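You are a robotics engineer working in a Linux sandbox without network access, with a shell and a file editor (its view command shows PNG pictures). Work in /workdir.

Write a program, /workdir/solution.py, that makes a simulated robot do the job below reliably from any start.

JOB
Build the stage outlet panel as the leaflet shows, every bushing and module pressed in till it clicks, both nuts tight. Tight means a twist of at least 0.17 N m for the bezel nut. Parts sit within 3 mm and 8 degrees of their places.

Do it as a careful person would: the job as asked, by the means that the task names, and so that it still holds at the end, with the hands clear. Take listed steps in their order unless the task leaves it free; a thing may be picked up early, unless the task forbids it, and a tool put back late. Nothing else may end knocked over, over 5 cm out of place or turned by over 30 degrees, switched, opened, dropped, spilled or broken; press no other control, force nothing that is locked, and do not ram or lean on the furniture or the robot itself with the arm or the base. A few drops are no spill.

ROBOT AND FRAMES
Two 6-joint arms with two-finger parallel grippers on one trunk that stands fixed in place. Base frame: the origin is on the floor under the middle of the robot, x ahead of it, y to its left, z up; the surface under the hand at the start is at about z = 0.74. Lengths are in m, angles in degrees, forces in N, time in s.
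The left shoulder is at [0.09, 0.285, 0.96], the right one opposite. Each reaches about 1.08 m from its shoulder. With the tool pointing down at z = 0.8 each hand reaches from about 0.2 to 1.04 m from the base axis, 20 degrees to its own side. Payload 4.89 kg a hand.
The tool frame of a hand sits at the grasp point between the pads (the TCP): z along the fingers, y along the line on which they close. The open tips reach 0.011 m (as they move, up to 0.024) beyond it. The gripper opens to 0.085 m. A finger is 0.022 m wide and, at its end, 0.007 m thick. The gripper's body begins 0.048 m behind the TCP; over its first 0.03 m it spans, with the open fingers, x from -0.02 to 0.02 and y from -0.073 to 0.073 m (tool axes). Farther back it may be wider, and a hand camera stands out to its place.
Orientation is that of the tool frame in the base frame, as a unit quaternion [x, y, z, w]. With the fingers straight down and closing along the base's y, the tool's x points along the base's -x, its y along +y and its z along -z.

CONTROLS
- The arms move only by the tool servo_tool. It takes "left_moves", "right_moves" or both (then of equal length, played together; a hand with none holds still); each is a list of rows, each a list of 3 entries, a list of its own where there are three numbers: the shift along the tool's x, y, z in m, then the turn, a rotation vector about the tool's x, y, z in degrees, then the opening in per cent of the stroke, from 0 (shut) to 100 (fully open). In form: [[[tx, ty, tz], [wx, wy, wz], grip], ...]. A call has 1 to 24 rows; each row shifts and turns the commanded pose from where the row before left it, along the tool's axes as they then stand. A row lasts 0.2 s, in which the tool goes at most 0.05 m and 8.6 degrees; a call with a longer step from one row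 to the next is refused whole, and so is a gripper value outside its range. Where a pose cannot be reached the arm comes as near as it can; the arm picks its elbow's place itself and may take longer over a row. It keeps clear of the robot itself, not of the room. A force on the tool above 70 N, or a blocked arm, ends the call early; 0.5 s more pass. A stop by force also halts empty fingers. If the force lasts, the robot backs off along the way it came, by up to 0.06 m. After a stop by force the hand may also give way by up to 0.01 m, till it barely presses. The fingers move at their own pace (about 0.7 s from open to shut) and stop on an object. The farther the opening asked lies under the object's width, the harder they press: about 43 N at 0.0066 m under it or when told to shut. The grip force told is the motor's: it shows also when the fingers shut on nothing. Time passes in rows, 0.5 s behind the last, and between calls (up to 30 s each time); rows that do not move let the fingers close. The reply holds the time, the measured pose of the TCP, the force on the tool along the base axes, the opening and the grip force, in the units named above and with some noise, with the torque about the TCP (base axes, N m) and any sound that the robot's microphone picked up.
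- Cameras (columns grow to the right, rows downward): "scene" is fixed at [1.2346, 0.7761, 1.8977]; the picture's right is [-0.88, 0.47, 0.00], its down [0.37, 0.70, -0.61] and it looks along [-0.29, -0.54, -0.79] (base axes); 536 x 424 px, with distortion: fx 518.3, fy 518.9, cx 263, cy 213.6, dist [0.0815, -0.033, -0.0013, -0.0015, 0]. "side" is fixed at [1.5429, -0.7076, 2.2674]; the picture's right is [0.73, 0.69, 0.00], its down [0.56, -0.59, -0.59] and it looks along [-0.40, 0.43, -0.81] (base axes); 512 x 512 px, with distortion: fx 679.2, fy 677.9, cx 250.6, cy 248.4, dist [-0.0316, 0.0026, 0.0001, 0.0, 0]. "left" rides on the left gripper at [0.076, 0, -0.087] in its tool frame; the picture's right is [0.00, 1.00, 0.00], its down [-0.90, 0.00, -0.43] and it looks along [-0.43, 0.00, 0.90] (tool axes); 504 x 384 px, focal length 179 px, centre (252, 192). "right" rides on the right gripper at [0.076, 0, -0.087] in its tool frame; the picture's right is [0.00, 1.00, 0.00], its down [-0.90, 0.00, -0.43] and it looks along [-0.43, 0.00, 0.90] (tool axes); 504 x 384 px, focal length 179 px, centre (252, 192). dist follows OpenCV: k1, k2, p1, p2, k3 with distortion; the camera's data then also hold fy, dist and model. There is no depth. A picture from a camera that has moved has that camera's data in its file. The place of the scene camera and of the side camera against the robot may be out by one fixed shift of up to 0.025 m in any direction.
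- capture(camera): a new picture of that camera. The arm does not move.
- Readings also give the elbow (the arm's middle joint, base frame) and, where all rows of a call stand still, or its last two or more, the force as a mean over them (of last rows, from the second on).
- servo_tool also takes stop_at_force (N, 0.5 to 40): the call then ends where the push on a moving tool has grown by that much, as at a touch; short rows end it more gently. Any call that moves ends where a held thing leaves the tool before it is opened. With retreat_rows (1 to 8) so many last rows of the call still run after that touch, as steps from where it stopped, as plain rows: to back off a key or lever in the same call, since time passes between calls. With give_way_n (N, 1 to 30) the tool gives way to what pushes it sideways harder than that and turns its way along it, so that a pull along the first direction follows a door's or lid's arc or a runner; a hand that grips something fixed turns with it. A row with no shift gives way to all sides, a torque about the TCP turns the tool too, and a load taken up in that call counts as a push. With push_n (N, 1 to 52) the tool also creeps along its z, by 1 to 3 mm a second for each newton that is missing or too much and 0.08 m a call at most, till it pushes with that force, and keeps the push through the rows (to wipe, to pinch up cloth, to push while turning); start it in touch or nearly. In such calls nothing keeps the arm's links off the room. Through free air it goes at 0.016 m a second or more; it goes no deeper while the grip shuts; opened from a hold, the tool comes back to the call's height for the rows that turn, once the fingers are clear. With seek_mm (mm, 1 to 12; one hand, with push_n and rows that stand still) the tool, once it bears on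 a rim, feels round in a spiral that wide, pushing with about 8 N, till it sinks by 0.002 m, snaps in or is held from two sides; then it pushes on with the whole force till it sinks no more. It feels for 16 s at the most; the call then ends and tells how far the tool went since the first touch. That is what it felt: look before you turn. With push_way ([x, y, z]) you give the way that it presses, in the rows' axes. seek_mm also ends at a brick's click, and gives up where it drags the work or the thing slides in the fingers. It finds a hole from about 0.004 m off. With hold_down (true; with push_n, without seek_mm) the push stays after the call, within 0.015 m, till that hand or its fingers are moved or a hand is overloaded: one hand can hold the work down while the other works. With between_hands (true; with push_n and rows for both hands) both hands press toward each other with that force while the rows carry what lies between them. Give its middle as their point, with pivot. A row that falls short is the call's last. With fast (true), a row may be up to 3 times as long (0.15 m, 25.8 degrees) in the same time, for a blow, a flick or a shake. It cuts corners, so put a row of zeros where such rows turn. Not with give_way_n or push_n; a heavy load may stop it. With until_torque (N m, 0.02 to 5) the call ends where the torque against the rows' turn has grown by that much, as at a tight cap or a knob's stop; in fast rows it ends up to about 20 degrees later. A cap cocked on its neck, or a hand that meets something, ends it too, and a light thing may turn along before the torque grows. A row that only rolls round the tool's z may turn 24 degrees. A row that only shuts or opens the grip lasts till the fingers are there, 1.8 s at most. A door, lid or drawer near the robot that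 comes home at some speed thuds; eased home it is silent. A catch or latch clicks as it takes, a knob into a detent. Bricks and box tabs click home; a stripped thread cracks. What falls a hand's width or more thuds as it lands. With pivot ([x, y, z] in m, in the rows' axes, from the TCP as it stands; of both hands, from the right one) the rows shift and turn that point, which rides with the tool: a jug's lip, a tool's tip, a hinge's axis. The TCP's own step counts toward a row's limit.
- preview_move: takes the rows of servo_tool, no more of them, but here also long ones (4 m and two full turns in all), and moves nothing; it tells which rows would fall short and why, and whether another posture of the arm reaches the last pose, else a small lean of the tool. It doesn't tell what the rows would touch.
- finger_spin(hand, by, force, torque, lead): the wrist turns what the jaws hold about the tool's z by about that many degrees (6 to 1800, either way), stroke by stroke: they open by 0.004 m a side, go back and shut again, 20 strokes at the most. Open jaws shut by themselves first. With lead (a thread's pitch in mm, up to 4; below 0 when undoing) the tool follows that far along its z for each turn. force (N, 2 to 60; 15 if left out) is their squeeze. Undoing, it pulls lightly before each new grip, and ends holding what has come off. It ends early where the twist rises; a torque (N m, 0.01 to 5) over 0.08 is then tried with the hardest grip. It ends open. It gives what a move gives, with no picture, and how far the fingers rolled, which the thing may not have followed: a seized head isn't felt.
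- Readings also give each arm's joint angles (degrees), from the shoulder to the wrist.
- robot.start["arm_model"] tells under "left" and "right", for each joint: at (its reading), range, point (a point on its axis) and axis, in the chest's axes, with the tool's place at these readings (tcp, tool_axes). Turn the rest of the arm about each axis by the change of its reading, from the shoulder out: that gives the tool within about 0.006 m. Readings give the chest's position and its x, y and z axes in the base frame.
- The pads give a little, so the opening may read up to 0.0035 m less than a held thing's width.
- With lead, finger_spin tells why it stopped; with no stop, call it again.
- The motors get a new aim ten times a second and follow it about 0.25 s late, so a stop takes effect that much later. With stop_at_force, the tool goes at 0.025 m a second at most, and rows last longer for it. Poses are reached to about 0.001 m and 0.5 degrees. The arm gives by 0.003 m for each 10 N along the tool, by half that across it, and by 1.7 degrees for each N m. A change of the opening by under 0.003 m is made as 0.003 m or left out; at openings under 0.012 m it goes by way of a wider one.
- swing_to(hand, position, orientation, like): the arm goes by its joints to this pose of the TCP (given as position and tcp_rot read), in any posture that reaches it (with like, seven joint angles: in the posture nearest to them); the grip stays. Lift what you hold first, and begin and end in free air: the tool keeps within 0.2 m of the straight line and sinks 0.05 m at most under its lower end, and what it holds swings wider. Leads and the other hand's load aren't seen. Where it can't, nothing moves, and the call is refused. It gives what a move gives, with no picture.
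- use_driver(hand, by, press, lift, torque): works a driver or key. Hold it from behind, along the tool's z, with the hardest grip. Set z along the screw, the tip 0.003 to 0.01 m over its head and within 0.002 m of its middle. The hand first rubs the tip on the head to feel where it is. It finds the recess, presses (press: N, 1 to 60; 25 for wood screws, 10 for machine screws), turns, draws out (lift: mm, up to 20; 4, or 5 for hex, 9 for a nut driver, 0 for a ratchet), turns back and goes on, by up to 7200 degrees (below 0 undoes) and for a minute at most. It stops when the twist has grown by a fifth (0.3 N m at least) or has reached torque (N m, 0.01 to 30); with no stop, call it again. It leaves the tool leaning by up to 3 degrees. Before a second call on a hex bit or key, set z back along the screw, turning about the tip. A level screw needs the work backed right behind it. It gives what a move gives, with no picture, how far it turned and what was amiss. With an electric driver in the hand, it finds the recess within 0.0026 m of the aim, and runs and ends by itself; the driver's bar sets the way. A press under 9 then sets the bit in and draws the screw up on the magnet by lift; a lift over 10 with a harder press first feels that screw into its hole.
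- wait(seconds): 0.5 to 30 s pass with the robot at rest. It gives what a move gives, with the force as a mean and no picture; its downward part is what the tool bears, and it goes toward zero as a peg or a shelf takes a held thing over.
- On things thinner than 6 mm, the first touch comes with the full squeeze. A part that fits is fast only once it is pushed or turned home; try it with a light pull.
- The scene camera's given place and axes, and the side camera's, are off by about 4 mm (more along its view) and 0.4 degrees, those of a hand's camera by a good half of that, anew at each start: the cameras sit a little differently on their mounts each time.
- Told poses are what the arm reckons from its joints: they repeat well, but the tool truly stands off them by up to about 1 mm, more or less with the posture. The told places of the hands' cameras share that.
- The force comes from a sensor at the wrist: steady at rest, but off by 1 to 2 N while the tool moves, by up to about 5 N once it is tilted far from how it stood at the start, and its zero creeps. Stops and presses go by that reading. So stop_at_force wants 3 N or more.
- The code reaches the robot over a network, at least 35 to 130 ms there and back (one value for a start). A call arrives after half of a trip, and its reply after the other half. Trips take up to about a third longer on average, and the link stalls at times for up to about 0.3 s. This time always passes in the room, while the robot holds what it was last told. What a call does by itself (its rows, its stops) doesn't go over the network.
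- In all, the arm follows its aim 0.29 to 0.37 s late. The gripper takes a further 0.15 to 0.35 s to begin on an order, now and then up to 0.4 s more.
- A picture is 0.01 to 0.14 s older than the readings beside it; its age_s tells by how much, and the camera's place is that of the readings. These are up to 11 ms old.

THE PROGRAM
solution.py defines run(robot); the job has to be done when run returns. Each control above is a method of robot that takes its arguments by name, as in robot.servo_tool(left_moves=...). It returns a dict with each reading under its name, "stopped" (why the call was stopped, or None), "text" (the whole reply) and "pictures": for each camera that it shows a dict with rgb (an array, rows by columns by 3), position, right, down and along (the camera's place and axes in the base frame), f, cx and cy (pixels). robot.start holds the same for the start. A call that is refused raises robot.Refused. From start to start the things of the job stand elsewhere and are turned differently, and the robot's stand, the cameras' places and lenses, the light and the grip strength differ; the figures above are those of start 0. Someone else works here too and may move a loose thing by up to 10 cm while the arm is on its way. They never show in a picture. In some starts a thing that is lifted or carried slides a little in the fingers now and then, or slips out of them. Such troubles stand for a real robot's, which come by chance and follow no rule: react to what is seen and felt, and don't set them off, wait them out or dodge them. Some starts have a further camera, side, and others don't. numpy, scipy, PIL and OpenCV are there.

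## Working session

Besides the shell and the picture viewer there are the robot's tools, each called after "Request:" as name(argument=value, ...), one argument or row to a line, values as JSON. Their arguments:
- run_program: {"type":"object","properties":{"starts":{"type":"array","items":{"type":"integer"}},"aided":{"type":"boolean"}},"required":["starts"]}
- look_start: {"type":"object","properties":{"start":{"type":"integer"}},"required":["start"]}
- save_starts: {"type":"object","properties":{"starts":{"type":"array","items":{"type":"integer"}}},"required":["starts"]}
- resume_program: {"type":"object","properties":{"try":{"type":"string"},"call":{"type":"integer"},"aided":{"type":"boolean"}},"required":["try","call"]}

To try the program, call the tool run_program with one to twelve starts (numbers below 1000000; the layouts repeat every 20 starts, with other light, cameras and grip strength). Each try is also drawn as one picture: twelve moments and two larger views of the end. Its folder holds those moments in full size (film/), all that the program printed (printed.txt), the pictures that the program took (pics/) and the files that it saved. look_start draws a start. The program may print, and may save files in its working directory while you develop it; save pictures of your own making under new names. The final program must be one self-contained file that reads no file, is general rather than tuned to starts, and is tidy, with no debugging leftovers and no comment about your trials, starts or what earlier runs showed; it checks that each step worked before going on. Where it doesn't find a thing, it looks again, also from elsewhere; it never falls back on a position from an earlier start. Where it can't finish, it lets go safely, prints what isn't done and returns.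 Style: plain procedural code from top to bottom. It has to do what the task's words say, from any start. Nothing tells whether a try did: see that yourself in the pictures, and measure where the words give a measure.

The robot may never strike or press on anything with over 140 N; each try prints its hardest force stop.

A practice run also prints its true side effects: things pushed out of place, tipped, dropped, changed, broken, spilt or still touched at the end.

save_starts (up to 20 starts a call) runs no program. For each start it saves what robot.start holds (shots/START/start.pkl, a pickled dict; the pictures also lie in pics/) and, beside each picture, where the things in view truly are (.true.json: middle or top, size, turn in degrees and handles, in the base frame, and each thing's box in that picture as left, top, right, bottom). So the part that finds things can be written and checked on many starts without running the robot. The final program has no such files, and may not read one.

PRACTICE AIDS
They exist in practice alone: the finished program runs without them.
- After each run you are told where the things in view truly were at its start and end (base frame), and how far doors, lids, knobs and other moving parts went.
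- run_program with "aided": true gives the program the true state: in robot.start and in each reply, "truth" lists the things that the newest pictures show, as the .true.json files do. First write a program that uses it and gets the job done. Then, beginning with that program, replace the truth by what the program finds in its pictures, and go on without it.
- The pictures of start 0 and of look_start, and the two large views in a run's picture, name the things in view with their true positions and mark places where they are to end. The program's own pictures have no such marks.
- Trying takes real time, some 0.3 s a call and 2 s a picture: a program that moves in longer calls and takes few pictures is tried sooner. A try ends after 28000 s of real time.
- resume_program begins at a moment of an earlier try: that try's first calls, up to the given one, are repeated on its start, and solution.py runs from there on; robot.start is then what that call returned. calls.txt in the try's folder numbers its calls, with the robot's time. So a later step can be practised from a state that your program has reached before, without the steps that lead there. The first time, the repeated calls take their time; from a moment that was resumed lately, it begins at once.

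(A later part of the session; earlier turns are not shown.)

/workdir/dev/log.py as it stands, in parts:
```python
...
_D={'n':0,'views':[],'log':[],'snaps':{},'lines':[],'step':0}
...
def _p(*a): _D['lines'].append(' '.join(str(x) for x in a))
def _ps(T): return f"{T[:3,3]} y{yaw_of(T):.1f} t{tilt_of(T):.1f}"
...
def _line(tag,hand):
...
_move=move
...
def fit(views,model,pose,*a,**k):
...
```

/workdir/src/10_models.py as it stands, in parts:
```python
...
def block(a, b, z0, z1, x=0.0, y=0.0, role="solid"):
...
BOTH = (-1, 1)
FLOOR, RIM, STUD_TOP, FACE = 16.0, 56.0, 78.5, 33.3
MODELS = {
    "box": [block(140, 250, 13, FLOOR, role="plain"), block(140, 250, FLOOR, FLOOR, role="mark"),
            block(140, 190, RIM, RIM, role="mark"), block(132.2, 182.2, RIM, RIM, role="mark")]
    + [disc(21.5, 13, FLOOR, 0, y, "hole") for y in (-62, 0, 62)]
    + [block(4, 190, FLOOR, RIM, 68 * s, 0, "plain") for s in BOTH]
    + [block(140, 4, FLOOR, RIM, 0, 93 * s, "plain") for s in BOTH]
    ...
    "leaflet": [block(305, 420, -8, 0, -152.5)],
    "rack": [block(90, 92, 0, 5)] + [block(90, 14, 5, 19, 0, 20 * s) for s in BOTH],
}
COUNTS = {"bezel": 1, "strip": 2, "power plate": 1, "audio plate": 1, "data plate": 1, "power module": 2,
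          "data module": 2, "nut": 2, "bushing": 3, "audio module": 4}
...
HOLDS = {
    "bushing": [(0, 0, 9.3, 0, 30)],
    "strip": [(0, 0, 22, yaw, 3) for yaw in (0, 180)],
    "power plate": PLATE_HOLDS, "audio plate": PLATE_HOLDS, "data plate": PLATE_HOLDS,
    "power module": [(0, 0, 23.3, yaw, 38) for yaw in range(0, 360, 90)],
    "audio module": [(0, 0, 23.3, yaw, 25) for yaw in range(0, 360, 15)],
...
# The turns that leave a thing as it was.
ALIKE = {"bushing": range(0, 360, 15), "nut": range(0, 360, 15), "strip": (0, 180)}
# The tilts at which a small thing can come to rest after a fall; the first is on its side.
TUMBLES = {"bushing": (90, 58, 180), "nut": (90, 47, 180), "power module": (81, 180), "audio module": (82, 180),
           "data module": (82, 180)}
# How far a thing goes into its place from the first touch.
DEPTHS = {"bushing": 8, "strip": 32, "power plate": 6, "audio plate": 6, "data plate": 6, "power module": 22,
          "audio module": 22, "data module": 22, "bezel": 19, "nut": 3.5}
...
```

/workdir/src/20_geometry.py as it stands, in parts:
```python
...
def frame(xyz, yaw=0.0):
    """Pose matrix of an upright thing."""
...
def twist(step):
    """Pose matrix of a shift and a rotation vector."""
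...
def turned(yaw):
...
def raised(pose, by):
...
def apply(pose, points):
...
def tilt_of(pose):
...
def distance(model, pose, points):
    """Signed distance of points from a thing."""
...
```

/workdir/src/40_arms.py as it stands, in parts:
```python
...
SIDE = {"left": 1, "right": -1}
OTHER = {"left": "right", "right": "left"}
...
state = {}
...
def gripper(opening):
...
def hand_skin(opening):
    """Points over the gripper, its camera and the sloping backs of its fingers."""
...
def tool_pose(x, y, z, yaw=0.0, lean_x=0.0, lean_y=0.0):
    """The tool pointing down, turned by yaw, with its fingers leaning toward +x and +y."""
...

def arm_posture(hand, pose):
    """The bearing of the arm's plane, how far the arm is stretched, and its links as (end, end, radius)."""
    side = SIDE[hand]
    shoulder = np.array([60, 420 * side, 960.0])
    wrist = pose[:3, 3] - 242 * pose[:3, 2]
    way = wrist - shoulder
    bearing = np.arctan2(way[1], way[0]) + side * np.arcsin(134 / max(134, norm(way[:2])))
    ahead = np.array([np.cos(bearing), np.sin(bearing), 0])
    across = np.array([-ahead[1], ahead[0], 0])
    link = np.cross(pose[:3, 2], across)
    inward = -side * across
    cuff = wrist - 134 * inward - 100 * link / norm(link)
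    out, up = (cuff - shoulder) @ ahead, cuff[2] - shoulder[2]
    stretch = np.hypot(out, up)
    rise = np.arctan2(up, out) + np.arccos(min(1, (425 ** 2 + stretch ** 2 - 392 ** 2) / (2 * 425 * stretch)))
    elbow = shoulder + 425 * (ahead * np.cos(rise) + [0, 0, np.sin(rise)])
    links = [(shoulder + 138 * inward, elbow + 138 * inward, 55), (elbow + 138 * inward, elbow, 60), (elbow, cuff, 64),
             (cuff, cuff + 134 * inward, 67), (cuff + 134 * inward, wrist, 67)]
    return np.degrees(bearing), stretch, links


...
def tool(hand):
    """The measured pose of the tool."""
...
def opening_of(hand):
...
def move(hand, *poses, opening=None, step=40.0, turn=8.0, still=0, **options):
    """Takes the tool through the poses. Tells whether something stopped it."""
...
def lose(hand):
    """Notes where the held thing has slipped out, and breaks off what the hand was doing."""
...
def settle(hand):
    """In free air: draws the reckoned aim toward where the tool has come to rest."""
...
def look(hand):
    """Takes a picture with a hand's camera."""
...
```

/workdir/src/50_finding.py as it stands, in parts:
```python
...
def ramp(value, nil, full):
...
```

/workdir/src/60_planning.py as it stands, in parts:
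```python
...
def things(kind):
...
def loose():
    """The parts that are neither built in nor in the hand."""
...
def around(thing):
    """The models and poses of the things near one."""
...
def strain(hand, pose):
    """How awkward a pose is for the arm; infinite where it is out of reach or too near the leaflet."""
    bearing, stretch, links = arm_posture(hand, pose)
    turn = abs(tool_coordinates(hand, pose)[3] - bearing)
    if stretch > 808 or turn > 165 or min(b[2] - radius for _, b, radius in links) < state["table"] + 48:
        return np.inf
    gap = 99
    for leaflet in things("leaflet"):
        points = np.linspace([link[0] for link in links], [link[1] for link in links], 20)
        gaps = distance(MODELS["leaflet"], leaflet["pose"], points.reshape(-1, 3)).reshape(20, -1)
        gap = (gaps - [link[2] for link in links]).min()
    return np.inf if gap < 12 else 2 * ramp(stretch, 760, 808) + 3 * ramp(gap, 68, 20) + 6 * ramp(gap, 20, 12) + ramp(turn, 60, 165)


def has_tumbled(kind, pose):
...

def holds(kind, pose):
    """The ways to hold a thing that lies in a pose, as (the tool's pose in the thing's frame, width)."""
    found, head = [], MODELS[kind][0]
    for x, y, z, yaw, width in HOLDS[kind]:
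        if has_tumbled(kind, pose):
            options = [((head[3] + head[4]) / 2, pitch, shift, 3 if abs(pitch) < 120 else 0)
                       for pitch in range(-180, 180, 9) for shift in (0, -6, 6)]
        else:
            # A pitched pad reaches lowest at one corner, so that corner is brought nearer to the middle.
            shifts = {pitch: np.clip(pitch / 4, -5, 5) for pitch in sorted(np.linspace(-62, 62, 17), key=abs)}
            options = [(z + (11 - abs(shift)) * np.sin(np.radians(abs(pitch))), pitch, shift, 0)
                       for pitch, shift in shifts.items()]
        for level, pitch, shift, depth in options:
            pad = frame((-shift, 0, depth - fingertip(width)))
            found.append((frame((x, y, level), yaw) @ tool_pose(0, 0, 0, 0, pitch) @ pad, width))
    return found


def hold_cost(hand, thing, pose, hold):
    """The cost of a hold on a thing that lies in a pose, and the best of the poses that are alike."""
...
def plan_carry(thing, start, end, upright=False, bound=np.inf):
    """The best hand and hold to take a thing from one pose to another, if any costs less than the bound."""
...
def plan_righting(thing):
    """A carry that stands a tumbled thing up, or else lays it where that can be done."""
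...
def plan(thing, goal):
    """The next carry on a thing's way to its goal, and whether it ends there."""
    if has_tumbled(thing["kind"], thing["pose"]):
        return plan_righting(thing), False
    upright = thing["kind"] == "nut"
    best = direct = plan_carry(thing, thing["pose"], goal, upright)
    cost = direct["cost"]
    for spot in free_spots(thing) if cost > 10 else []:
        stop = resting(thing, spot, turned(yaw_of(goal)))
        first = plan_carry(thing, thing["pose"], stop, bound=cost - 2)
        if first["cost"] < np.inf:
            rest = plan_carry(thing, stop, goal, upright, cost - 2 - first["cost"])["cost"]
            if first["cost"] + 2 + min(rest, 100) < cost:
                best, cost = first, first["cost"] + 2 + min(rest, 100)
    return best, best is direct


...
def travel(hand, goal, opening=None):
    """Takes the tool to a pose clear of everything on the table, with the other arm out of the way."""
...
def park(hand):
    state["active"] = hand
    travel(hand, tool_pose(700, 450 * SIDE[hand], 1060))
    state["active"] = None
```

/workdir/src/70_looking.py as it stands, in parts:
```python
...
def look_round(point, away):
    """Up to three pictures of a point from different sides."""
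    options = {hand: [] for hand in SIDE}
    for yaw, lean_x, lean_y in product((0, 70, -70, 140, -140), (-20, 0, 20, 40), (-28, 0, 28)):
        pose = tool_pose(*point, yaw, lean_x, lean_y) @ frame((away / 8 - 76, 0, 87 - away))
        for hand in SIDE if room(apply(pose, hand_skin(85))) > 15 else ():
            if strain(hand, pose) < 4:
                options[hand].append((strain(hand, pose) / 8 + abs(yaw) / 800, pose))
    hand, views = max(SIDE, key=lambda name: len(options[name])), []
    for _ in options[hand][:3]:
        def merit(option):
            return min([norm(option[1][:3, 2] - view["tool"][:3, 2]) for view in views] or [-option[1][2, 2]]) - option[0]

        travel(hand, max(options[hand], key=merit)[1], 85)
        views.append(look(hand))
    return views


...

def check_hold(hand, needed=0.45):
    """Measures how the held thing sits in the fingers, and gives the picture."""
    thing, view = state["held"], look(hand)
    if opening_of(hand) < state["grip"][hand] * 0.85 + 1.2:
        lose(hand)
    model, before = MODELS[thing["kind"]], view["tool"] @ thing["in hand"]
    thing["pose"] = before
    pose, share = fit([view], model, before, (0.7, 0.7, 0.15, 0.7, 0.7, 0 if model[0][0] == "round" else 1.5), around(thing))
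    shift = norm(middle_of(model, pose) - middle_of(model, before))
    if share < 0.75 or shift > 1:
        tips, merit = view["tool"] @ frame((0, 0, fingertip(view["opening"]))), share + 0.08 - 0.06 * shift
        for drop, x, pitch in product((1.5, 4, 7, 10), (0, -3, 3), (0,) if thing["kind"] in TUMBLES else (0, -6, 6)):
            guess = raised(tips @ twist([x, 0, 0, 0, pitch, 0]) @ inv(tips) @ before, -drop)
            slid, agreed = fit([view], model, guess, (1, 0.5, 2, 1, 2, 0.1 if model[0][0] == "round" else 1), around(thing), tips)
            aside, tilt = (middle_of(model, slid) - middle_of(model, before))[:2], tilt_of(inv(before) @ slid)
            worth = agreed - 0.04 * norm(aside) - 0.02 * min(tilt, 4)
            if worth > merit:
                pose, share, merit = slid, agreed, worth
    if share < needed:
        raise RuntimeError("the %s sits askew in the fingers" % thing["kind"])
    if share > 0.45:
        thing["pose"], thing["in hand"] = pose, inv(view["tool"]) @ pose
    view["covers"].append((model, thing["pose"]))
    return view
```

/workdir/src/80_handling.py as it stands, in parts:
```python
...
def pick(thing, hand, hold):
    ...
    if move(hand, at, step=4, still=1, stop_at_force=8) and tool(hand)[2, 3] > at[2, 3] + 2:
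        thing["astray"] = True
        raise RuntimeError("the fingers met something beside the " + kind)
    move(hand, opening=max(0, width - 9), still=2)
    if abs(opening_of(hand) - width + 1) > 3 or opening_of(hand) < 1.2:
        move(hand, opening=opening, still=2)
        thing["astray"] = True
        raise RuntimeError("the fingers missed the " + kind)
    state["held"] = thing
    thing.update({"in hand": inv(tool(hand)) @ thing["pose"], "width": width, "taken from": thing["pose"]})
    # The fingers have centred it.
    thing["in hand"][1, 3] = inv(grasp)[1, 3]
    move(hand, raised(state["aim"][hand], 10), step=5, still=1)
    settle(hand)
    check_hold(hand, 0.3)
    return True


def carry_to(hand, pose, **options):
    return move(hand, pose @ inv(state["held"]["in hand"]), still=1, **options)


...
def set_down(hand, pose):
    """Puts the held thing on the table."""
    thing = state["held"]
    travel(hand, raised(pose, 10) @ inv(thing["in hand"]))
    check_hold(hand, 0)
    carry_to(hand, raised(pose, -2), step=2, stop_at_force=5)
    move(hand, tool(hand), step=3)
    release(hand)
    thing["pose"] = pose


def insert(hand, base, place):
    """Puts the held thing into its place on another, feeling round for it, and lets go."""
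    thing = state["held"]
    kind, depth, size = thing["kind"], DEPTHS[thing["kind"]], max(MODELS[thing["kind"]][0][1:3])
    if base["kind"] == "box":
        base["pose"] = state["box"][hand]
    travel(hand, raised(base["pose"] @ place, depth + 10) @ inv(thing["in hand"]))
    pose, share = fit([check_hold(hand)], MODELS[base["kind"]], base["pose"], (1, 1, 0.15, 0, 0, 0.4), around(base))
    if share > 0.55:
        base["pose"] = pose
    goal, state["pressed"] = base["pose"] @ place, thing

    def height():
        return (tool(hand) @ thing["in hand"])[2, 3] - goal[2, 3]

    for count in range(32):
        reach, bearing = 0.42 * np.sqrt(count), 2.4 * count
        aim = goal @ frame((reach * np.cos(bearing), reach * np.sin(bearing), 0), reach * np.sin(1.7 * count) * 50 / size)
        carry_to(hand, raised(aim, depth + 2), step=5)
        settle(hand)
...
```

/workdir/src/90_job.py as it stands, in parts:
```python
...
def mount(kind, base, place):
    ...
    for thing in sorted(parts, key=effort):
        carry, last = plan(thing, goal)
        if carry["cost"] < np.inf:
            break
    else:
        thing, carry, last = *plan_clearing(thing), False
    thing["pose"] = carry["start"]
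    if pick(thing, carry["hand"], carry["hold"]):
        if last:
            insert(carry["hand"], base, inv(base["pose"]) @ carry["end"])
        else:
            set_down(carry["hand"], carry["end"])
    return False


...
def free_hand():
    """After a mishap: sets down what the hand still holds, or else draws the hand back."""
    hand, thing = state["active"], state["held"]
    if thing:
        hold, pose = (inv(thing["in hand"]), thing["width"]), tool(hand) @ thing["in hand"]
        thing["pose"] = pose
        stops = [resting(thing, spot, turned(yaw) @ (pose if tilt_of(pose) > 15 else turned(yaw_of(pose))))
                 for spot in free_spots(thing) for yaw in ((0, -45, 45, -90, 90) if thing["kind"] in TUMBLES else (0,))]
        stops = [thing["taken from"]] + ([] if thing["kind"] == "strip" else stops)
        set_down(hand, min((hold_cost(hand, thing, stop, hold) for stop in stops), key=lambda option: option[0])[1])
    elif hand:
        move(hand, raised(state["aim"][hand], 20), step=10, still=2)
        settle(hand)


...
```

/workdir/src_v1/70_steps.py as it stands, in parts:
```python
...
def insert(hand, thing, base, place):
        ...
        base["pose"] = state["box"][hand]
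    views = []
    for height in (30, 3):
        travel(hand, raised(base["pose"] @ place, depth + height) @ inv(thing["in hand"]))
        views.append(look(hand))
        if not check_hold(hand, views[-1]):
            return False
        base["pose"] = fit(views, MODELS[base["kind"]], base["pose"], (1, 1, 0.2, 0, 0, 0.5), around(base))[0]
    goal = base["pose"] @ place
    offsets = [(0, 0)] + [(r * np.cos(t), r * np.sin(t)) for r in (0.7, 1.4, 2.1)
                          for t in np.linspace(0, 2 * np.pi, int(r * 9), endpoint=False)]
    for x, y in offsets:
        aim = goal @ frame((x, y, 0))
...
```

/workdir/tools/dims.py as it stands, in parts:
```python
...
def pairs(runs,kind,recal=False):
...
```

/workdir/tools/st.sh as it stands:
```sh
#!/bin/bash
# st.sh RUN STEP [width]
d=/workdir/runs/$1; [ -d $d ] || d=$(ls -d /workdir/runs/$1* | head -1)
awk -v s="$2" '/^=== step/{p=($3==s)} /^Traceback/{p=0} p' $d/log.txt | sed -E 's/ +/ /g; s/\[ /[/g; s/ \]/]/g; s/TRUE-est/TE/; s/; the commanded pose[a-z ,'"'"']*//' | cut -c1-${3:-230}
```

View /workdir/v/a.png

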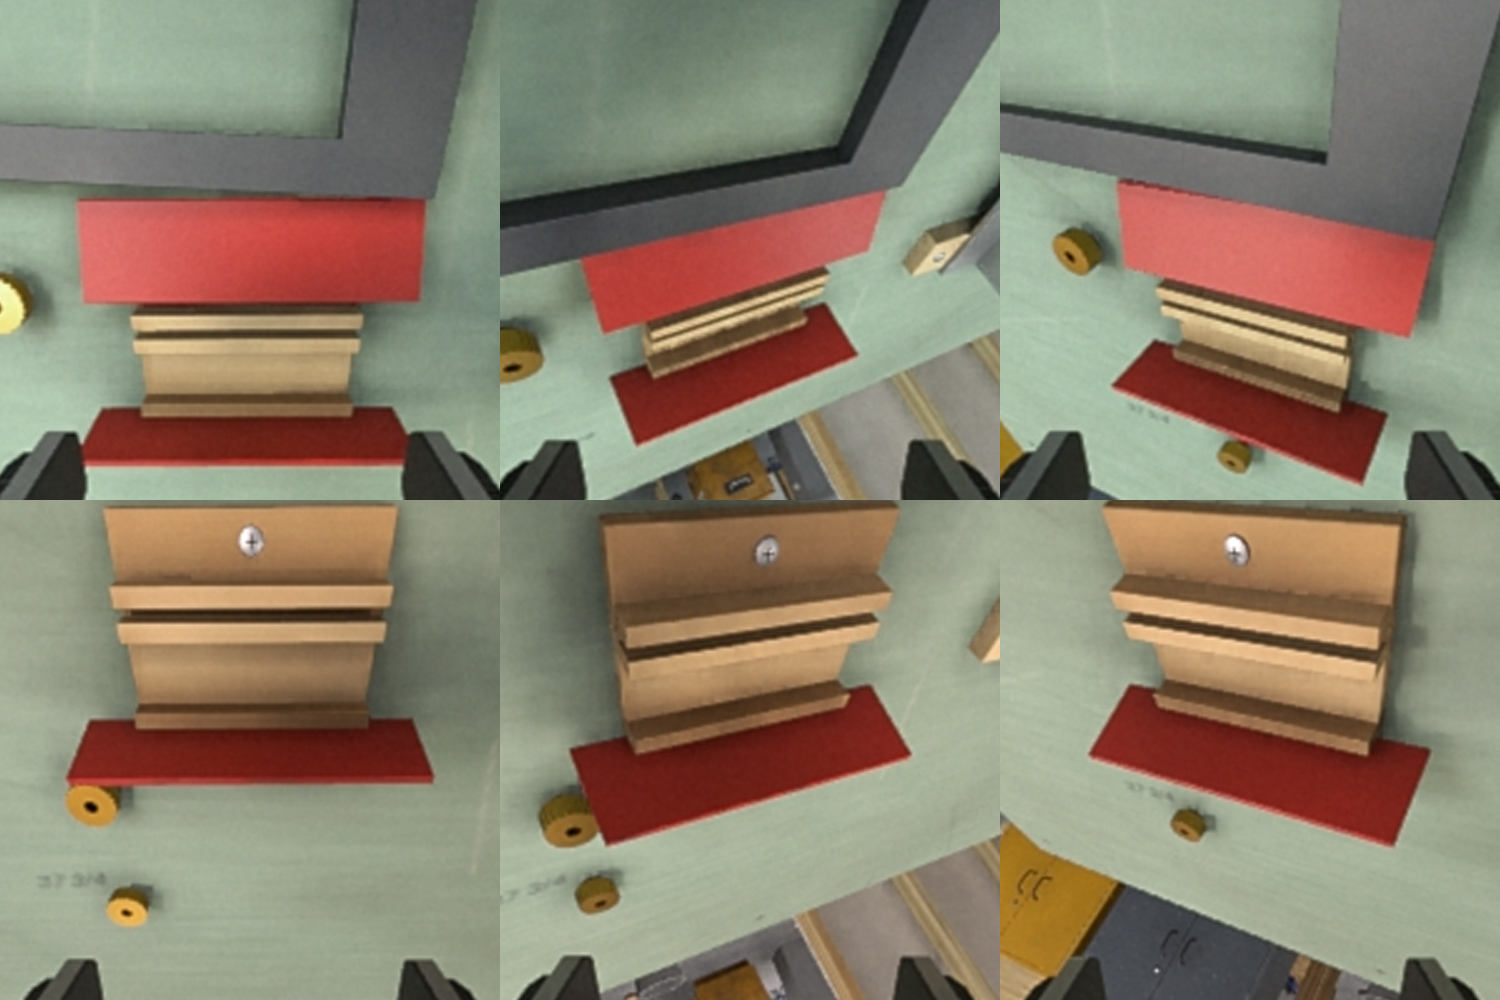

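```bash
cd /workdir && cp -r src src_v2 && cat > tools/ed.py <<'EOF'
import glob
def ed(n,*pairs):
    p=glob.glob(f'/workdir/src/{n}_*.py')[0]; s=open(p).read()
    for a,b in zip(pairs[::2],pairs[1::2]):
        assert s.count(a)==1,(n,s.count(a),a)
        s=s.replace(a,b)
    open(p,'w').write(s)
EOF
python3 - <<'EOF'
exec(open('/workdir/tools/ed.py').read())
ed(10,'''[block(90, 92, 0, 5)] + [block(90, 14, 5, 19, 0, 20 * s) for s in BOTH]''','''[block(90, 110, 0, 5)] + [block(90, 4.5, 5, 19, 0, 20 * s + 4.8 * t) for s in BOTH for t in BOTH]''',
'"nut": range(0, 360, 15)','"nut": range(0, 360, 6)','"strip": 32,','"strip": 40,')
ed(60,'''    """How awkward a pose is for the arm; infinite where it is out of reach or too near the leaflet."""''','''    """How awkward a pose is for the arm; infinite where it is out of reach or too near the leaflet or the box."""''',
'state["table"] + 48:','state["table"] + 25:',
'''    gap = 99
    for leaflet in things("leaflet"):
        points = np.linspace([link[0] for link in links], [link[1] for link in links], 20)
        gaps = distance(MODELS["leaflet"], leaflet["pose"], points.reshape(-1, 3)).reshape(20, -1)
        gap = (gaps - [link[2] for link in links]).min()
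''','''    gap, points = 99, np.linspace([link[0] for link in links], [link[1] for link in links], 20).reshape(-1, 3)
    for kind, model in (("leaflet", MODELS["leaflet"]), ("box", [block(140, 220, 0, RIM)])):
        for thing in things(kind):
            gap = min(gap, (distance(model, thing["pose"], points).reshape(20, -1) - [link[2] for link in links]).min())
''',
'''def holds(kind, pose):''','''def lies_flat(kind, pose):
    return kind == "strip" and tilt_of(pose) > 38


def holds(kind, pose):''',
'''    for x, y, z, yaw, width in HOLDS[kind]:
        if has_tumbled(kind, pose):
            options = [((head[3] + head[4]) / 2, pitch,''','''    places = [(frame((x, y, z), yaw), width) for x, y, z, yaw, width in HOLDS[kind]]
    if lies_flat(kind, pose):
        face = twist([0, 0, head[4] / 2, -90 * np.sign(pose[2, 1]), 0, 0])
        places = [(face @ twist([x, 0, 0, roll, 0, 0]) @ frame((0, 0, -1.3 - abs(roll) / 3), yaw), head[4])
                  for x in (-53, 53, -43, 43) for yaw in (0, 180) for roll in (0, -8, 8, -16, 16)]
    for place, width in places:
        if has_tumbled(kind, pose):
            options = [((head[3] + head[4]) / 2 - place[2, 3], pitch,''',
'''options = [(z + (11 - abs(shift)) * np.sin(np.radians(abs(pitch))), pitch, shift, 0)
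                       for pitch, shift in shifts.items()]''','''options = [((11 - abs(shift)) * np.sin(np.radians(abs(pitch))), pitch, shift, 0) for pitch, shift in shifts.items()]''',
'found.append((frame((x, y, level), yaw) @ tool_pose(0, 0, 0, 0, pitch) @ pad, width))','found.append((place @ tool_pose(0, 0, level, 0, pitch) @ pad, width))',
'''        return plan_righting(thing), False
''','''        return plan_righting(thing), False
    if lies_flat(thing["kind"], thing["pose"]):
        return plan_carry(thing, thing["pose"], thing["pose"]), True
''',
'''    travel(hand, tool_pose(700, 450 * SIDE[hand], 1060))''','''    travel(hand, rest_pose(hand))''')
ed(40,'''def arm_posture(hand, pose):''','''def rest_pose(hand):
    return tool_pose(700, 450 * SIDE[hand], 1060)


def aimed_at(point, away, yaw, lean_x, lean_y):
    """A pose of the tool from which its camera looks at a point."""
    return tool_pose(*point, yaw, lean_x, lean_y) @ frame((away / 8 - 76, 0, 87 - away))


def arm_posture(hand, pose):''')
ed(70,'tool_pose(*point, yaw, lean_x, lean_y) @ frame((away / 8 - 76, 0, 87 - away))','aimed_at(point, away, yaw, lean_x, lean_y)',
'''def check_hold(hand, needed=0.45):''','''def side_view(hand, thing):
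    """A picture from the idle hand of what is held over the box. The box ties the two arms' reckonings together."""
    idle = OTHER[hand]
    move(idle, aimed_at(thing["pose"][:3, 3], 260, 0, 5, 50 * SIDE[hand]), opening=40, still=2)
    view = look(idle)
    move(idle, rest_pose(idle), still=2)
    settle(idle)
    covers = [(gripper(opening_of(hand)), tool(hand))]
    box = fit([view], MODELS["box"], state["box"][idle], (1, 1, 0.5, 0, 0, 0.2), covers + around(things("box")[0]))[0]
    view["pose"] = state["box"][hand] @ inv(box) @ view["pose"]
    view["covers"] += covers
    return view


def check_hold(hand, needed=0.45):''',
'''    thing["pose"] = before
    pose, share = fit([view], model,''','''    thing["pose"], views = before, [view]
    # A hand's own camera sees a strip only edge-on.
    if thing["kind"] == "strip" and thing is state["pressed"]:
        views.append(side_view(hand, thing))
    pose, share = fit(views, model,''',
'product((1.5, 4, 7, 10), (0, -3, 3), (0,) if thing["kind"] in TUMBLES else (0, -6, 6))','product((0.5, 4, 7, 10), (0, -3, 3), (0,) if thing["kind"] in TUMBLES else (0, -6, 6))',
'slid, agreed = fit([view], model,','slid, agreed = fit(views, model,')
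ed(80,'''    travel(hand, raised(pose, 10) @ inv(thing["in hand"]))
''','''    travel(hand, raised(pose, 24 if thing["kind"] == "strip" else 10) @ inv(thing["in hand"]))
''',
'''    thing = state["held"]
    travel(hand, raised(pose''','''    thing, state["pressed"] = state["held"], None
    travel(hand, raised(pose''',
'''    thing.update({"in hand": inv(tool(hand)) @ thing["pose"], "width": width, "taken from": thing["pose"]})
''','''    thing.update({"in hand": inv(tool(hand)) @ thing["pose"], "width": width})
    if kind != "strip" or "taken from" not in thing:
        thing["taken from"] = thing["pose"]
''',
'''    state["held"] = thing
    thing.update''','''    state["held"], state["pressed"] = thing, None
    thing.update''',
'''def carry_to(hand''','''def hand_over(giver, goal):
    """Passes a strip that is held by its edges to the other hand, which takes it by its faces. Gives the rest of the carry."""
    strip, taker = state["held"], OTHER[giver]
    slant = things("box")[0]["pose"] @ twist([-60, 0, 120, 45 * SIDE[giver], 0, 0])
    offers = [slant @ turned(yaw) @ flip @ inv(strip["in hand"]) for yaw in (0, 180)
              for flip in (np.eye(4), twist([0, 0, MODELS["strip"][0][4], 180, 0, 0]))]
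    offer = min(offers, key=lambda pose: strain(giver, pose) if pose[2, 2] < 0 else np.inf)
    strip["in hand"] = inv(offer) @ slant
    travel(giver, offer)
    check_hold(giver, 0)
    options = []
    for (grasp, width), x in product(holds("strip", goal), (0, -12, 12, -24, 24)):
        hold = frame((x, 0, 0)) @ grasp, width
        gap = distance(gripper(opening_of(giver) + 10), offer, apply(slant @ hold[0], hand_skin(16))).min()
        cost, end = hold_cost(taker, strip, goal, hold)
        options.append((cost + strain(taker, slant @ hold[0]) + abs(x) / 20 + 20 * ramp(gap, 12, 0), hold, end))
    _, (grasp, width), end = min(options, key=lambda option: option[0])
    move(taker, strip["pose"] @ frame((0, 0, 70)) @ grasp, opening=16, still=2)
    settle(taker)
    pose = fit([look(taker)], MODELS["strip"], strip["pose"], (0.3, 2, 0, 0, 0, 1), axes=strip["pose"])[0]
    move(taker, pose @ grasp, step=6, still=1, stop_at_force=10)
    move(taker, opening=0, still=2)
    taken = 1.2 < opening_of(taker) < 5 and norm(tool(taker) - pose @ grasp) < 6
    idle = giver if taken else taker
    if taken:
        strip.update({"in hand": inv(tool(taker)) @ pose, "width": width})
        state["active"] = taker
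    move(idle, opening=opening_of(idle) + 10, still=2)
    move(idle, state["aim"][idle] @ frame((0, 0, -90)), rest_pose(idle), step=20, still=2)
    settle(idle)
    if not taken:
        raise RuntimeError("the other hand missed the strip")
    return {"hand": taker, "end": end}


def carry_to(hand''',
'''    pose, share = fit([check_hold(hand)]''','''    state["pressed"] = thing
    pose, share = fit([check_hold(hand)]''',
'''    goal, state["pressed"] = base["pose"] @ place, thing
''','''    goal = base["pose"] @ place
''')
ed(90,'''        if last:
            insert''','''        if lies_flat(thing["kind"], thing["pose"]):
            carry = hand_over(carry["hand"], goal)
        if last:
            insert''',
'''([] if thing["kind"] == "strip" else stops)''','''(stops if thing["width"] > 5 else [])''')
EOF
python3 tools/mk.py resume=018_start8:4 last=5
```

```text
resume at call 117
```

Request:
resume_program(
  try="018_start8",
  call=117,
  aided=true,
)

```text
start 8: the program ran to its end; ended at 319 s after 50 calls; force stops 0; side effects: none; picture: runs/019_start8/film.png
truly, at the start (base frame, m): barrier strip middle [0.935, -0.275, 0.765], turned 90.0 degrees; barrier strip middle [0.895, -0.275, 0.765], turned 90.0 degrees; power faceplate middle [0.882, 0.286, 0.751], turned 112.0 degrees; audio faceplate middle [0.937, 0.419, 0.751], turned 81.0 degrees; data faceplate middle [1.005, 0.109, 0.751], turned 125.0 degrees; panel bezel middle [0.762, -0.329, 0.745], turned 87.0 degrees; cable bushing middle [0.738, -0.139, 0.749], turned 92.0 degrees; cable bushing middle [0.747, -0.051, 0.749], turned 82.0 degrees; cable bushing middle [0.707, 0.043, 0.749], turned 91.0 degrees; power module middle [0.768, 0.139, 0.756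], turned 74.0 degrees; power module middle [0.671, 0.131, 0.756], turned 91.0 degrees; audio module middle [0.873, 0.196, 0.756], turned 56.0 degrees; audio module middle [0.676, 0.19, 0.756], turned 78.0 degrees; audio module middle [0.762, 0.254, 0.756], turned 74.0 degrees; audio module middle [0.609, 0.26, 0.756], turned 108.0 degrees; data module middle [0.671, 0.273, 0.756], turned 99.0 degrees
truly, at the end (base frame, m): barrier strip middle [0.864, -0.031, 0.775], turned 0.0 degrees; barrier strip middle [0.864, 0.031, 0.775], turned 0.0 degrees; power faceplate middle [0.882, 0.286, 0.751], turned 112.0 degrees; audio faceplate middle [0.937, 0.419, 0.751], turned 81.0 degrees; data faceplate middle [1.005, 0.109, 0.751], turned 125.0 degrees; panel bezel middle [0.762, -0.329, 0.745], turned 87.0 degrees; cable bushing middle [0.865, 0.0, 0.757], turned 62.0 degrees; cable bushing middle [0.865, -0.062, 0.757], turned 165.0 degrees; cable bushing middle [0.865, 0.062, 0.757], turned 1.0 degrees; power module middle [0.768, 0.139, 0.756], turned 74.0 degrees; power module middle [0.671, 0.131, 0.756], turned 91.0 degrees; audio module middle [0.873, 0.196, 0.756], turned 56.0 degrees; audio module middle [0.676, 0.19, 0.756], turned 78.0 degrees; audio module middle [0.762, 0.254, 0.756], turned 74.0 degrees; audio module middle [0.609, 0.26, 0.756], turned 108.0 degrees; data module middle [0.671, 0.273, 0.756], turned 99.0 degrees
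cut at step 6
```

```bash
cd /workdir && tools/st.sh 019 4 200 | sed -n '13,40p'; tools/st.sh 019 5 200 | sed -n '13,40p'
```

```text
 #128 t248.7 travel r [861.1 31.3 854.5 0.2 15.7 0.] e[-0.7 0.1 0.1] F[-0.1 0.6 0.3] T[-0.08, 0.06, 0.0] op 2.8/35.7 TE [-0.3 -0.2 -0.3] yaw 0.0 tilt 0
 #130 t251.9 side_view l [894.5 165.1 919.9 0. 5.1 -50.] e[-0. 0.1 -0.6] F[-0.4 0.6 1.4] T[0.07, -0.08, 0.0] op 39.6/0.0 TE [-28.2 -112.4 -75.7] yaw 0.0 tilt 0
 #132 t255.2 side_view l [700.3 450.1 1060.5 0.1 0.1 0.] e[0.3 0.1 0.5] F[-0.5 -0.7 1.4] T[0.11, -0.08, -0.02] op 39.6/0.1 TE [168.2 -419. -206.4] yaw 0.0 tilt 0
 fit/side_view box [131] [865.7 0.3 739.8] y0.1 t0.0 d[0.3 -0.2 0.2 0. 0. -0.] q0.87
 fit/check_hold strip [129, 131] [864.1 30.9 806.6] y-0.3 t0.4 d[-0.3 -0.2 0.1 -0.1 -0. -0.3] q0.81 TE [-0.1 -0.1 -0.3] yaw 0.0 tilt 0
 fit/insert box [129] [865. 0.5 740.4] y0.0 t0.0 d[0.1 0.2 0. 0. 0. -0.] q0.88
 #133 t257.0 carry_to r [862. 31.5 846.3 0.7 15.5 0.7] e[-0.1 -0. -0.1] F[-0.1 1. 0.5] T[-0.15, 0.04, 0.01] op 2.8/35.3 TE [0.1 0.5 -0.1] yaw 1.0 tilt 0
 #134 t258.7 carry_to r [862.1 31.4 840.7 0.7 15.5 0.6] e[-0. -0.1 0.3] F[-0.3 1.2 0.3] T[-0.18, 0.02, 0.02] op 2.8/35.2 TE [0. 0.6 -0.5] yaw 1.0 tilt 0
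 #135 t262.2 carry_to r [861.5 31.4 803.9 0.5 15.6 0.4] e[-0.6 -0.1 0.5] F[1.5 -1. 0.2] T[-0.15, -0.01, -0.08] op 2.8/35.6 TE [-0.4 -0.3 0.3] yaw 0.0 tilt 0
 #137 t265.5 side_view l [893.7 164.7 869.5 -0.1 4.7 -50.1] e[-0.9 -0.5 -0.4] F[-0.7 -0.2 0.8] T[0.05, -0.12, 0.06] op 39.6/0.1 TE [-26.9 -112. -75.5] yaw 0.0 tilt 0
 #139 t268.7 side_view l [700.4 450.2 1060.3 0.1 0. -0.2] e[0.4 0.2 0.3] F[-0.1 0. 1.4] T[0.01, -0.04, -0.02] op 39.6/0.0 TE [168.4 -418.8 -256.4] yaw 0.0 tilt 0
 fit/side_view box [138] [866. 0.3 739.7] y0.1 t0.0 d[0.6 -0.2 0.1 0. 0. -0.] q0.84
 fit/check_hold strip [136, 138] [864.5 31.6 756.] y0.2 t0.2 d[0.1 0.3 -0. -0.1 -0.1 0.2] q0.84 TE [-0.5 -0.7 0.3] yaw 0.0 tilt 0
 #140 t270.6 release r [861.4 31.6 803.8 0.5 15.6 0.3] e[-0.7 0.1 0.4] F[-0.1 0.7 0.6] T[-0.12, 0.06, 0.02] op 12.7/0.0 
 #141 t272.4 release r [861.8 31.7 829.2 0.5 15.6 0.3] e[-0.3 0.2 0.8] F[-0.1 0.6 -0.2] T[-0.1, 0.03, 0.0] op 12.7/0.0 
 fit/locate strip [142] [865. 31.5 756.4] y0.2 t0.4 d[0.5 0. 0. -0.4 -0. 0.] q1.00 TE [-1. -0.7 -1.2] yaw 0.0 tilt 0
 #153 t294.1 travel r [863.6 -30.9 854.1 -0. 7.8 0.1] e[0.1 0. -0.1] F[0.4 0. 0.] T[-0.01, 0.07, 0.03] op 2.8/35.4 TE [-0.2 -0.4 -0.1] yaw 0.0 tilt 0
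 #155 t297.6 side_view l [893.8 102.7 918.7 -0.1 4.7 -50.1] e[-1.5 -0.6 -1.6] F[-0.7 0.2 1.1] T[0.05, -0.1, 0.04] op 39.6/0.1 TE [-29.6 -112.3 -74.5] yaw 0.0 tilt 0
 #157 t301.0 side_view l [700.1 449.5 1060.1 0. 0. -0.1] e[0.1 -0.5 0.1] F[-0.2 -0.6 1.3] T[0.1, -0.03, -0.01] op 39.6/0.1 TE [166.1 -418.7 -257.1] yaw 0.0 tilt 0
 fit/side_view box [156] [865.6 0.3 739.7] y0.1 t0.0 d[0.3 -0.2 0.1 0. 0. -0.] q0.88
 fit/check_hold strip [154, 156] [864.7 -31. 806.3] y-0.2 t0.3 d[-0.5 -0.4 0. -0.2 -0.2 -0.2] q0.84 TE [-0.6 -0. -0.1] yaw 0.0 tilt 0
 fit/insert box [154] [865. 0.2 740.4] y0.1 t0.0 d[0. -0.1 0. 0. 0. 0.] q0.91
 #158 t302.9 carry_to r [864.2 -30.7 846.4 0.5 7.5 0.] e[0.1 0. 0.3] F[-0.3 0.3 -0.5] T[-0.05, -0.03, 0.03] op 2.8/35.4 TE [-0.1 -0.1 0.6] yaw 0.0 tilt 0
 #159 t304.9 carry_to r [864.4 -30.5 839.9 0.5 7.3 -0.2] e[0.3 0.2 -0.2] F[0.4 0.5 0.1] T[-0.06, 0.08, 0.01] op 2.8/35.6 TE [-0.2 -0.2 0.1] yaw 0.0 tilt 0
 #160 t308.4 carry_to r [863.3 -31.2 803.5 -0. 7.7 0.] e[-0.8 -0.5 0.4] F[-0.1 0.2 0.3] T[-0.03, 0.02, 0.01] op 2.8/34.8 TE [-0.3 0.4 0.5] yaw 0.0 tilt 0
 #162 t312.0 side_view l [892.4 103. 867.9 0.1 4.9 -49.9] e[-2. 0.5 -1.8] F[-0.4 0.4 0.8] T[-0.01, -0.06, 0.01] op 39.6/0.1 TE [-27.7 -50.5 -75.] yaw 0.0 tilt 0
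 #164 t315.7 side_view l [700.6 450.3 1060. -0. -0.1 0.1] e[0.6 0.3 0.] F[0.2 -0.6 1.5] T[0.12, 0.03, -0.02] op 39.6/0.1 TE [166.2 -419.2 -257.1] yaw 0.0 tilt 0
 fit/side_view box [163] [866. 0.3 739.9] y0.2 t0.0 d[0.6 -0.1 0.3 0. 0. 0.1] q0.88
 fit/check_hold strip [161, 163] [864.4 -31.3 755.7] y-0.0 t0.3 d[0. 0.2 0. -0.1 -0.1 0.2] q0.88 TE [-0.3 0.2 0.5] yaw 0.0 tilt 0
 #165 t317.5 release r [863.3 -30.8 803.5 -0. 7.7 0.1] e[-0.8 -0.1 0.4] F[0.4 0.4 -0.1] T[-0.05, 0.1, 0.02] op 12.7/0.1 
 #166 t319.2 release r [863.1 -30.9 828.9 -0. 7.7 0.1] e[-1. -0.2 0.8] F[-0.2 0.1 -0.6] T[-0.02, -0.02, 0.0] op 12.7/0.1 
 fit/locate strip [167] [864.9 -30.7 756.4] y-0.1 t0.1 d[0.5 0.1 0. -0.1 0. -0.1] q1.00 TE [-0.9 -0.3 -1.1] yaw 0.0 tilt 0
END real 70s
```

```bash
cd /workdir && cat > dev/drop.py <<'EOF'
_KINDS=globals().get('_KINDS') or list(COUNTS)
_m2=move; _dropped=set()
def move(hand,*poses,**k):
    fr=_sys._getframe(1); t=state['held']
    if t and fr.f_code.co_name=='travel' and fr.f_back.f_code.co_name=='insert' and t['kind'] in _KINDS and _D['step'] not in _dropped:
        _dropped.add(_D['step']); rng=np.random.default_rng(int(abs(state['box']['left'][0,3])*1e6)%99991+_D['step'])
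        n=int(rng.integers(1,max(2,len(poses)-1)))
        _m2(hand,*poses[:n],step=20); _move(hand,*poses[n:n+3],opening=t['width']+9,step=20,still=1)
        _p('DROP',t['kind'],_ps(tool(hand)@t['in hand'])); lose(hand)
    o=_move(hand,*poses,**k); _line(fr.f_code.co_name,hand); return o
_pp=persist; _print=lambda *a:None
def persist(step,*a):
    if step is not mount: return _pp(step,*a)
    try: ok=_pp(step,*a)
    except KeyboardInterrupt:
        if _D['step']>_LAST: raise
        ok=False
    except Exception:
        _p(_tb.format_exc().replace('Traceback','TRACE')); ok=False
    if not ok:
        _p('FAILED',a[0])
        try: free_hand()
        except RuntimeError: pass
        ts=[t for t in loose() if t['kind']==a[0] and 'in hand' in t]
        for t in ts[:1]: t['placed']=True; t['astray']=False
        if 'plate' in a[0] or a[0] in ('bezel','nut'): raise KeyboardInterrupt
    return True
EOF
cat > tools/sum.sh <<'EOF'
#!/bin/bash
# sum.sh RUNPREFIX [pattern]
for d in /workdir/runs/$1*; do echo "## $(basename $d)"; grep -E "${2:-^(DROP|RECOG|PRINT|FAILED|SLID|.*Error)}" $d/log.txt | grep -v "slipped out" | sed -E 's/ +/ /g; s/\[ /[/g; s/ \]/]/g; s/TRUE-est/TE/; s/PRINT Trying again: /! /; s/RECOG [a-z ]+\[[0-9, ]*\] seed .* -> /R /; s/ \([0-9.]+s\)//; s/([0-9])\.[0-9]?([] ])/\1\2/g' | cut -c1-150; done
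EOF
chmod +x tools/sum.sh; python3 tools/mk.py last=8 extra=dev/drop.py
```

```text
(no output)
```

Request:
run_program(
  starts=[12,13,15,16],
  aided=true,
)

```text
start 12: the program ran to its end; ended at 5653 s after 2308 calls; force stops 0; side effects: none; picture: runs/020_start12/film.png
truly, at the start (base frame, m): barrier strip middle [0.935, -0.275, 0.765], turned 90.0 degrees; barrier strip middle [0.895, -0.275, 0.765], turned 90.0 degrees; power faceplate middle [0.887, 0.293, 0.751], turned 89.0 degrees; audio faceplate middle [0.939, 0.409, 0.751], turned 111.0 degrees; data faceplate middle [0.995, 0.187, 0.751], turned 63.0 degrees; panel bezel middle [0.734, -0.338, 0.745], turned 111.0 degrees; cable bushing middle [0.732, -0.087, 0.749], turned 66.0 degrees; cable bushing middle [0.723, -0.02, 0.749], turned 90.0 degrees; cable bushing middle [0.749, 0.087, 0.749], turned 109.0 degrees; power module middle [0.815, 0.191, 0.756], turned 114.0 degrees; power module middle [0.699, 0.188, 0.756], turned 72.0 degrees; audio module middle [0.759, 0.185, 0.756], turned 97.0 degrees; audio module middle [0.821, 0.356, 0.756], turned 88.0 degrees; audio module middle [0.774, 0.25, 0.756], turned 66.0 degrees; audio module middle [0.584, 0.285, 0.756], turned 63.0 degrees; data module middle [0.745, 0.316, 0.756], turned 85.0 degrees
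truly, at the end (base frame, m): barrier strip middle [0.935, -0.275, 0.765], turned 90.0 degrees; barrier strip middle [0.897, -0.274, 0.765], turned 90.0 degrees; power faceplate middle [0.961, 0.126, 0.759], turned 85.0 degrees; audio faceplate middle [0.865, 0.0, 0.801], turned 90.0 degrees; data faceplate middle [0.865, 0.063, 0.801], turned 90.0 degrees; panel bezel middle [0.734, -0.338, 0.745], turned 111.0 degrees; cable bushing middle [0.881, -0.069, 0.765], turned -151.0 degrees; cable bushing middle [0.836, -0.002, 0.765], turned 140.0 degrees; cable bushing middle [0.865, 0.062, 0.757], turned 24.0 degrees; power module middle [0.745, 0.041, 0.756], turned 90.0 degrees; power module middle [0.699, 0.188, 0.756], turned 72.0 degrees; audio module middle [0.759, 0.185, 0.756], turned 97.0 degrees; audio module middle [0.821, 0.356, 0.756], turned 88.0 degrees; audio module middle [0.774, 0.25, 0.756], turned 66.0 degrees; audio module middle [0.541, 0.338, 0.756], turned 63.0 degrees; data module middle [0.745, 0.316, 0.756], turned 85.0 degrees

start 13: the program ran to its end; ended at 1655 s after 858 calls; force stops 0; side effects: none; picture: runs/020_start13/film.png
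truly, at the start (base frame, m): barrier strip middle [0.935, -0.275, 0.765], turned 90.0 degrees; barrier strip middle [0.895, -0.275, 0.765], turned 90.0 degrees; power faceplate middle [0.885, 0.298, 0.751], turned 87.0 degrees; audio faceplate middle [0.939, 0.405, 0.751], turned 84.0 degrees; data faceplate middle [0.873, 0.202, 0.751], turned 105.0 degrees; panel bezel middle [0.726, -0.339, 0.745], turned 88.0 degrees; cable bushing middle [0.769, -0.07, 0.749], turned 86.0 degrees; cable bushing middle [0.717, -0.042, 0.749], turned 110.0 degrees; cable bushing middle [0.689, 0.02, 0.749], turned 55.0 degrees; power module middle [0.761, 0.152, 0.756], turned 84.0 degrees; power module middle [0.67, 0.152, 0.756], turned 70.0 degrees; audio module middle [0.764, 0.269, 0.756], turned 58.0 degrees; audio module middle [0.822, 0.364, 0.756], turned 102.0 degrees; audio module middle [0.646, 0.263, 0.756], turned 85.0 degrees; audio module middle [0.748, 0.205, 0.756], turned 65.0 degrees; data module middle [0.831, 0.417, 0.756], turned 64.0 degrees
truly, at the end (base frame, m): barrier strip middle [0.762, -0.139, 0.748], turned -42.0 degrees; barrier strip middle [0.865, 0.031, 0.776], turned 0.0 degrees; power faceplate middle [0.865, -0.062, 0.801], turned 90.0 degrees; audio faceplate middle [0.865, -0.001, 0.801], turned 90.0 degrees; data faceplate middle [0.865, 0.062, 0.801], turned 90.0 degrees; panel bezel middle [0.745, -0.359, 0.745], turned 90.0 degrees; cable bushing middle [0.745, -0.04, 0.754], turned 90.0 degrees; cable bushing middle [0.865, -0.062, 0.757], turned 129.0 degrees; cable bushing middle [0.865, 0.062, 0.757], turned 132.0 degrees; power module middle [0.761, 0.152, 0.756], turned 84.0 degrees; power module middle [0.67, 0.152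, 0.756], turned 70.0 degrees; audio module middle [0.764, 0.269, 0.756], turned 58.0 degrees; audio module middle [0.822, 0.364, 0.756], turned 102.0 degrees; audio module middle [0.646, 0.263, 0.756], turned 85.0 degrees; audio module middle [0.748, 0.205, 0.756], turned 65.0 degrees; data module middle [0.831, 0.417, 0.756], turned 64.0 degrees

start 15: the program ran to its end; ended at 1757 s after 858 calls; force stops 0; side effects: none; picture: runs/020_start15/film.png
truly, at the start (base frame, m): barrier strip middle [0.935, -0.275, 0.765], turned 90.0 degrees; barrier strip middle [0.895, -0.275, 0.765], turned 90.0 degrees; power faceplate middle [0.947, 0.282, 0.751], turned 94.0 degrees; audio faceplate middle [0.882, 0.423, 0.751], turned 96.0 degrees; data faceplate middle [0.976, 0.182, 0.751], turned 86.0 degrees; panel bezel middle [0.75, -0.285, 0.745], turned 94.0 degrees; cable bushing middle [0.722, -0.102, 0.749], turned 91.0 degrees; cable bushing middle [0.753, 0.016, 0.749], turned 66.0 degrees; cable bushing middle [0.695, -0.048, 0.749], turned 69.0 degrees; power module middle [0.772, 0.193, 0.756], turned 97.0 degrees; power module middle [0.705, 0.129, 0.756], turned 99.0 degrees; audio module middle [0.847, 0.181, 0.756], turned 81.0 degrees; audio module middle [0.768, 0.283, 0.756], turned 85.0 degrees; audio module middle [0.835, 0.234, 0.756], turned 71.0 degrees; audio module middle [0.658, 0.331, 0.756], turned 67.0 degrees; data module middle [0.832, 0.318, 0.756], turned 114.0 degrees
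truly, at the end (base frame, m):

start 16: the program ran to its end; ended at 3897 s after 1768 calls; force stops 3, the hardest at 98 N; side effects: none; picture: runs/020_start16/film.png
truly, at the start (base frame, m): barrier strip middle [0.935, -0.275, 0.765], turned 90.0 degrees; barrier strip middle [0.895, -0.275, 0.765], turned 90.0 degrees; power faceplate middle [0.892, 0.305, 0.751], turned 94.0 degrees; audio faceplate middle [0.87, 0.432, 0.751], turned 92.0 degrees; data faceplate middle [0.927, 0.199, 0.751], turned 83.0 degrees; panel bezel middle [0.76, -0.335, 0.745], turned 94.0 degrees; cable bushing middle [0.78, -0.095, 0.749], turned 58.0 degrees; cable bushing middle [0.729, 0.006, 0.749], turned 100.0 degrees; cable bushing middle [0.766, 0.062, 0.749], turned 96.0 degrees; power module middle [0.768, 0.153, 0.756], turned 77.0 degrees; power module middle [0.682, 0.07, 0.756], turned 98.0 degrees; audio module middle [0.749, 0.246, 0.756], turned 70.0 degrees; audio module middle [0.776, 0.316, 0.756], turned 84.0 degrees; audio module middle [0.687, 0.211, 0.756], turned 90.0 degrees; audio module middle [0.645, 0.257, 0.756], turned 100.0 degrees; data module middle [0.757, 0.396, 0.756], turned 82.0 degrees
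truly, at the end (base frame, m): barrier strip middle [0.879, -0.172, 0.741], turned -1.0 degrees; barrier strip middle [0.865, 0.03, 0.776], turned -180.0 degrees; power faceplate middle [0.873, 0.043, 0.818], turned 91.0 degrees; audio faceplate middle [0.866, 0.001, 0.801], turned 90.0 degrees; data faceplate middle [0.865, 0.062, 0.801], turned 90.0 degrees; panel bezel middle [0.744, -0.36, 0.745], turned 90.0 degrees; cable bushing middle [0.864, 0.002, 0.764], turned 115.0 degrees; cable bushing middle [0.743, -0.159, 0.753], turned -63.0 degrees; cable bushing middle [0.826, 0.065, 0.765], turned 103.0 degrees; power module middle [0.746, -0.079, 0.756], turned 90.0 degrees; power module middle [0.682, 0.07, 0.756], turned 98.0 degrees; audio module middle [0.749, 0.246, 0.756], turned 70.0 degrees; audio module middle [0.776, 0.316, 0.756], turned 84.0 degrees; audio module middle [0.687, 0.211, 0.756], turned 90.0 degrees; audio module middle [0.645, 0.257, 0.756], turned 100.0 degrees; data module middle [0.757, 0.396, 0.756], turned 82.0 degrees
```

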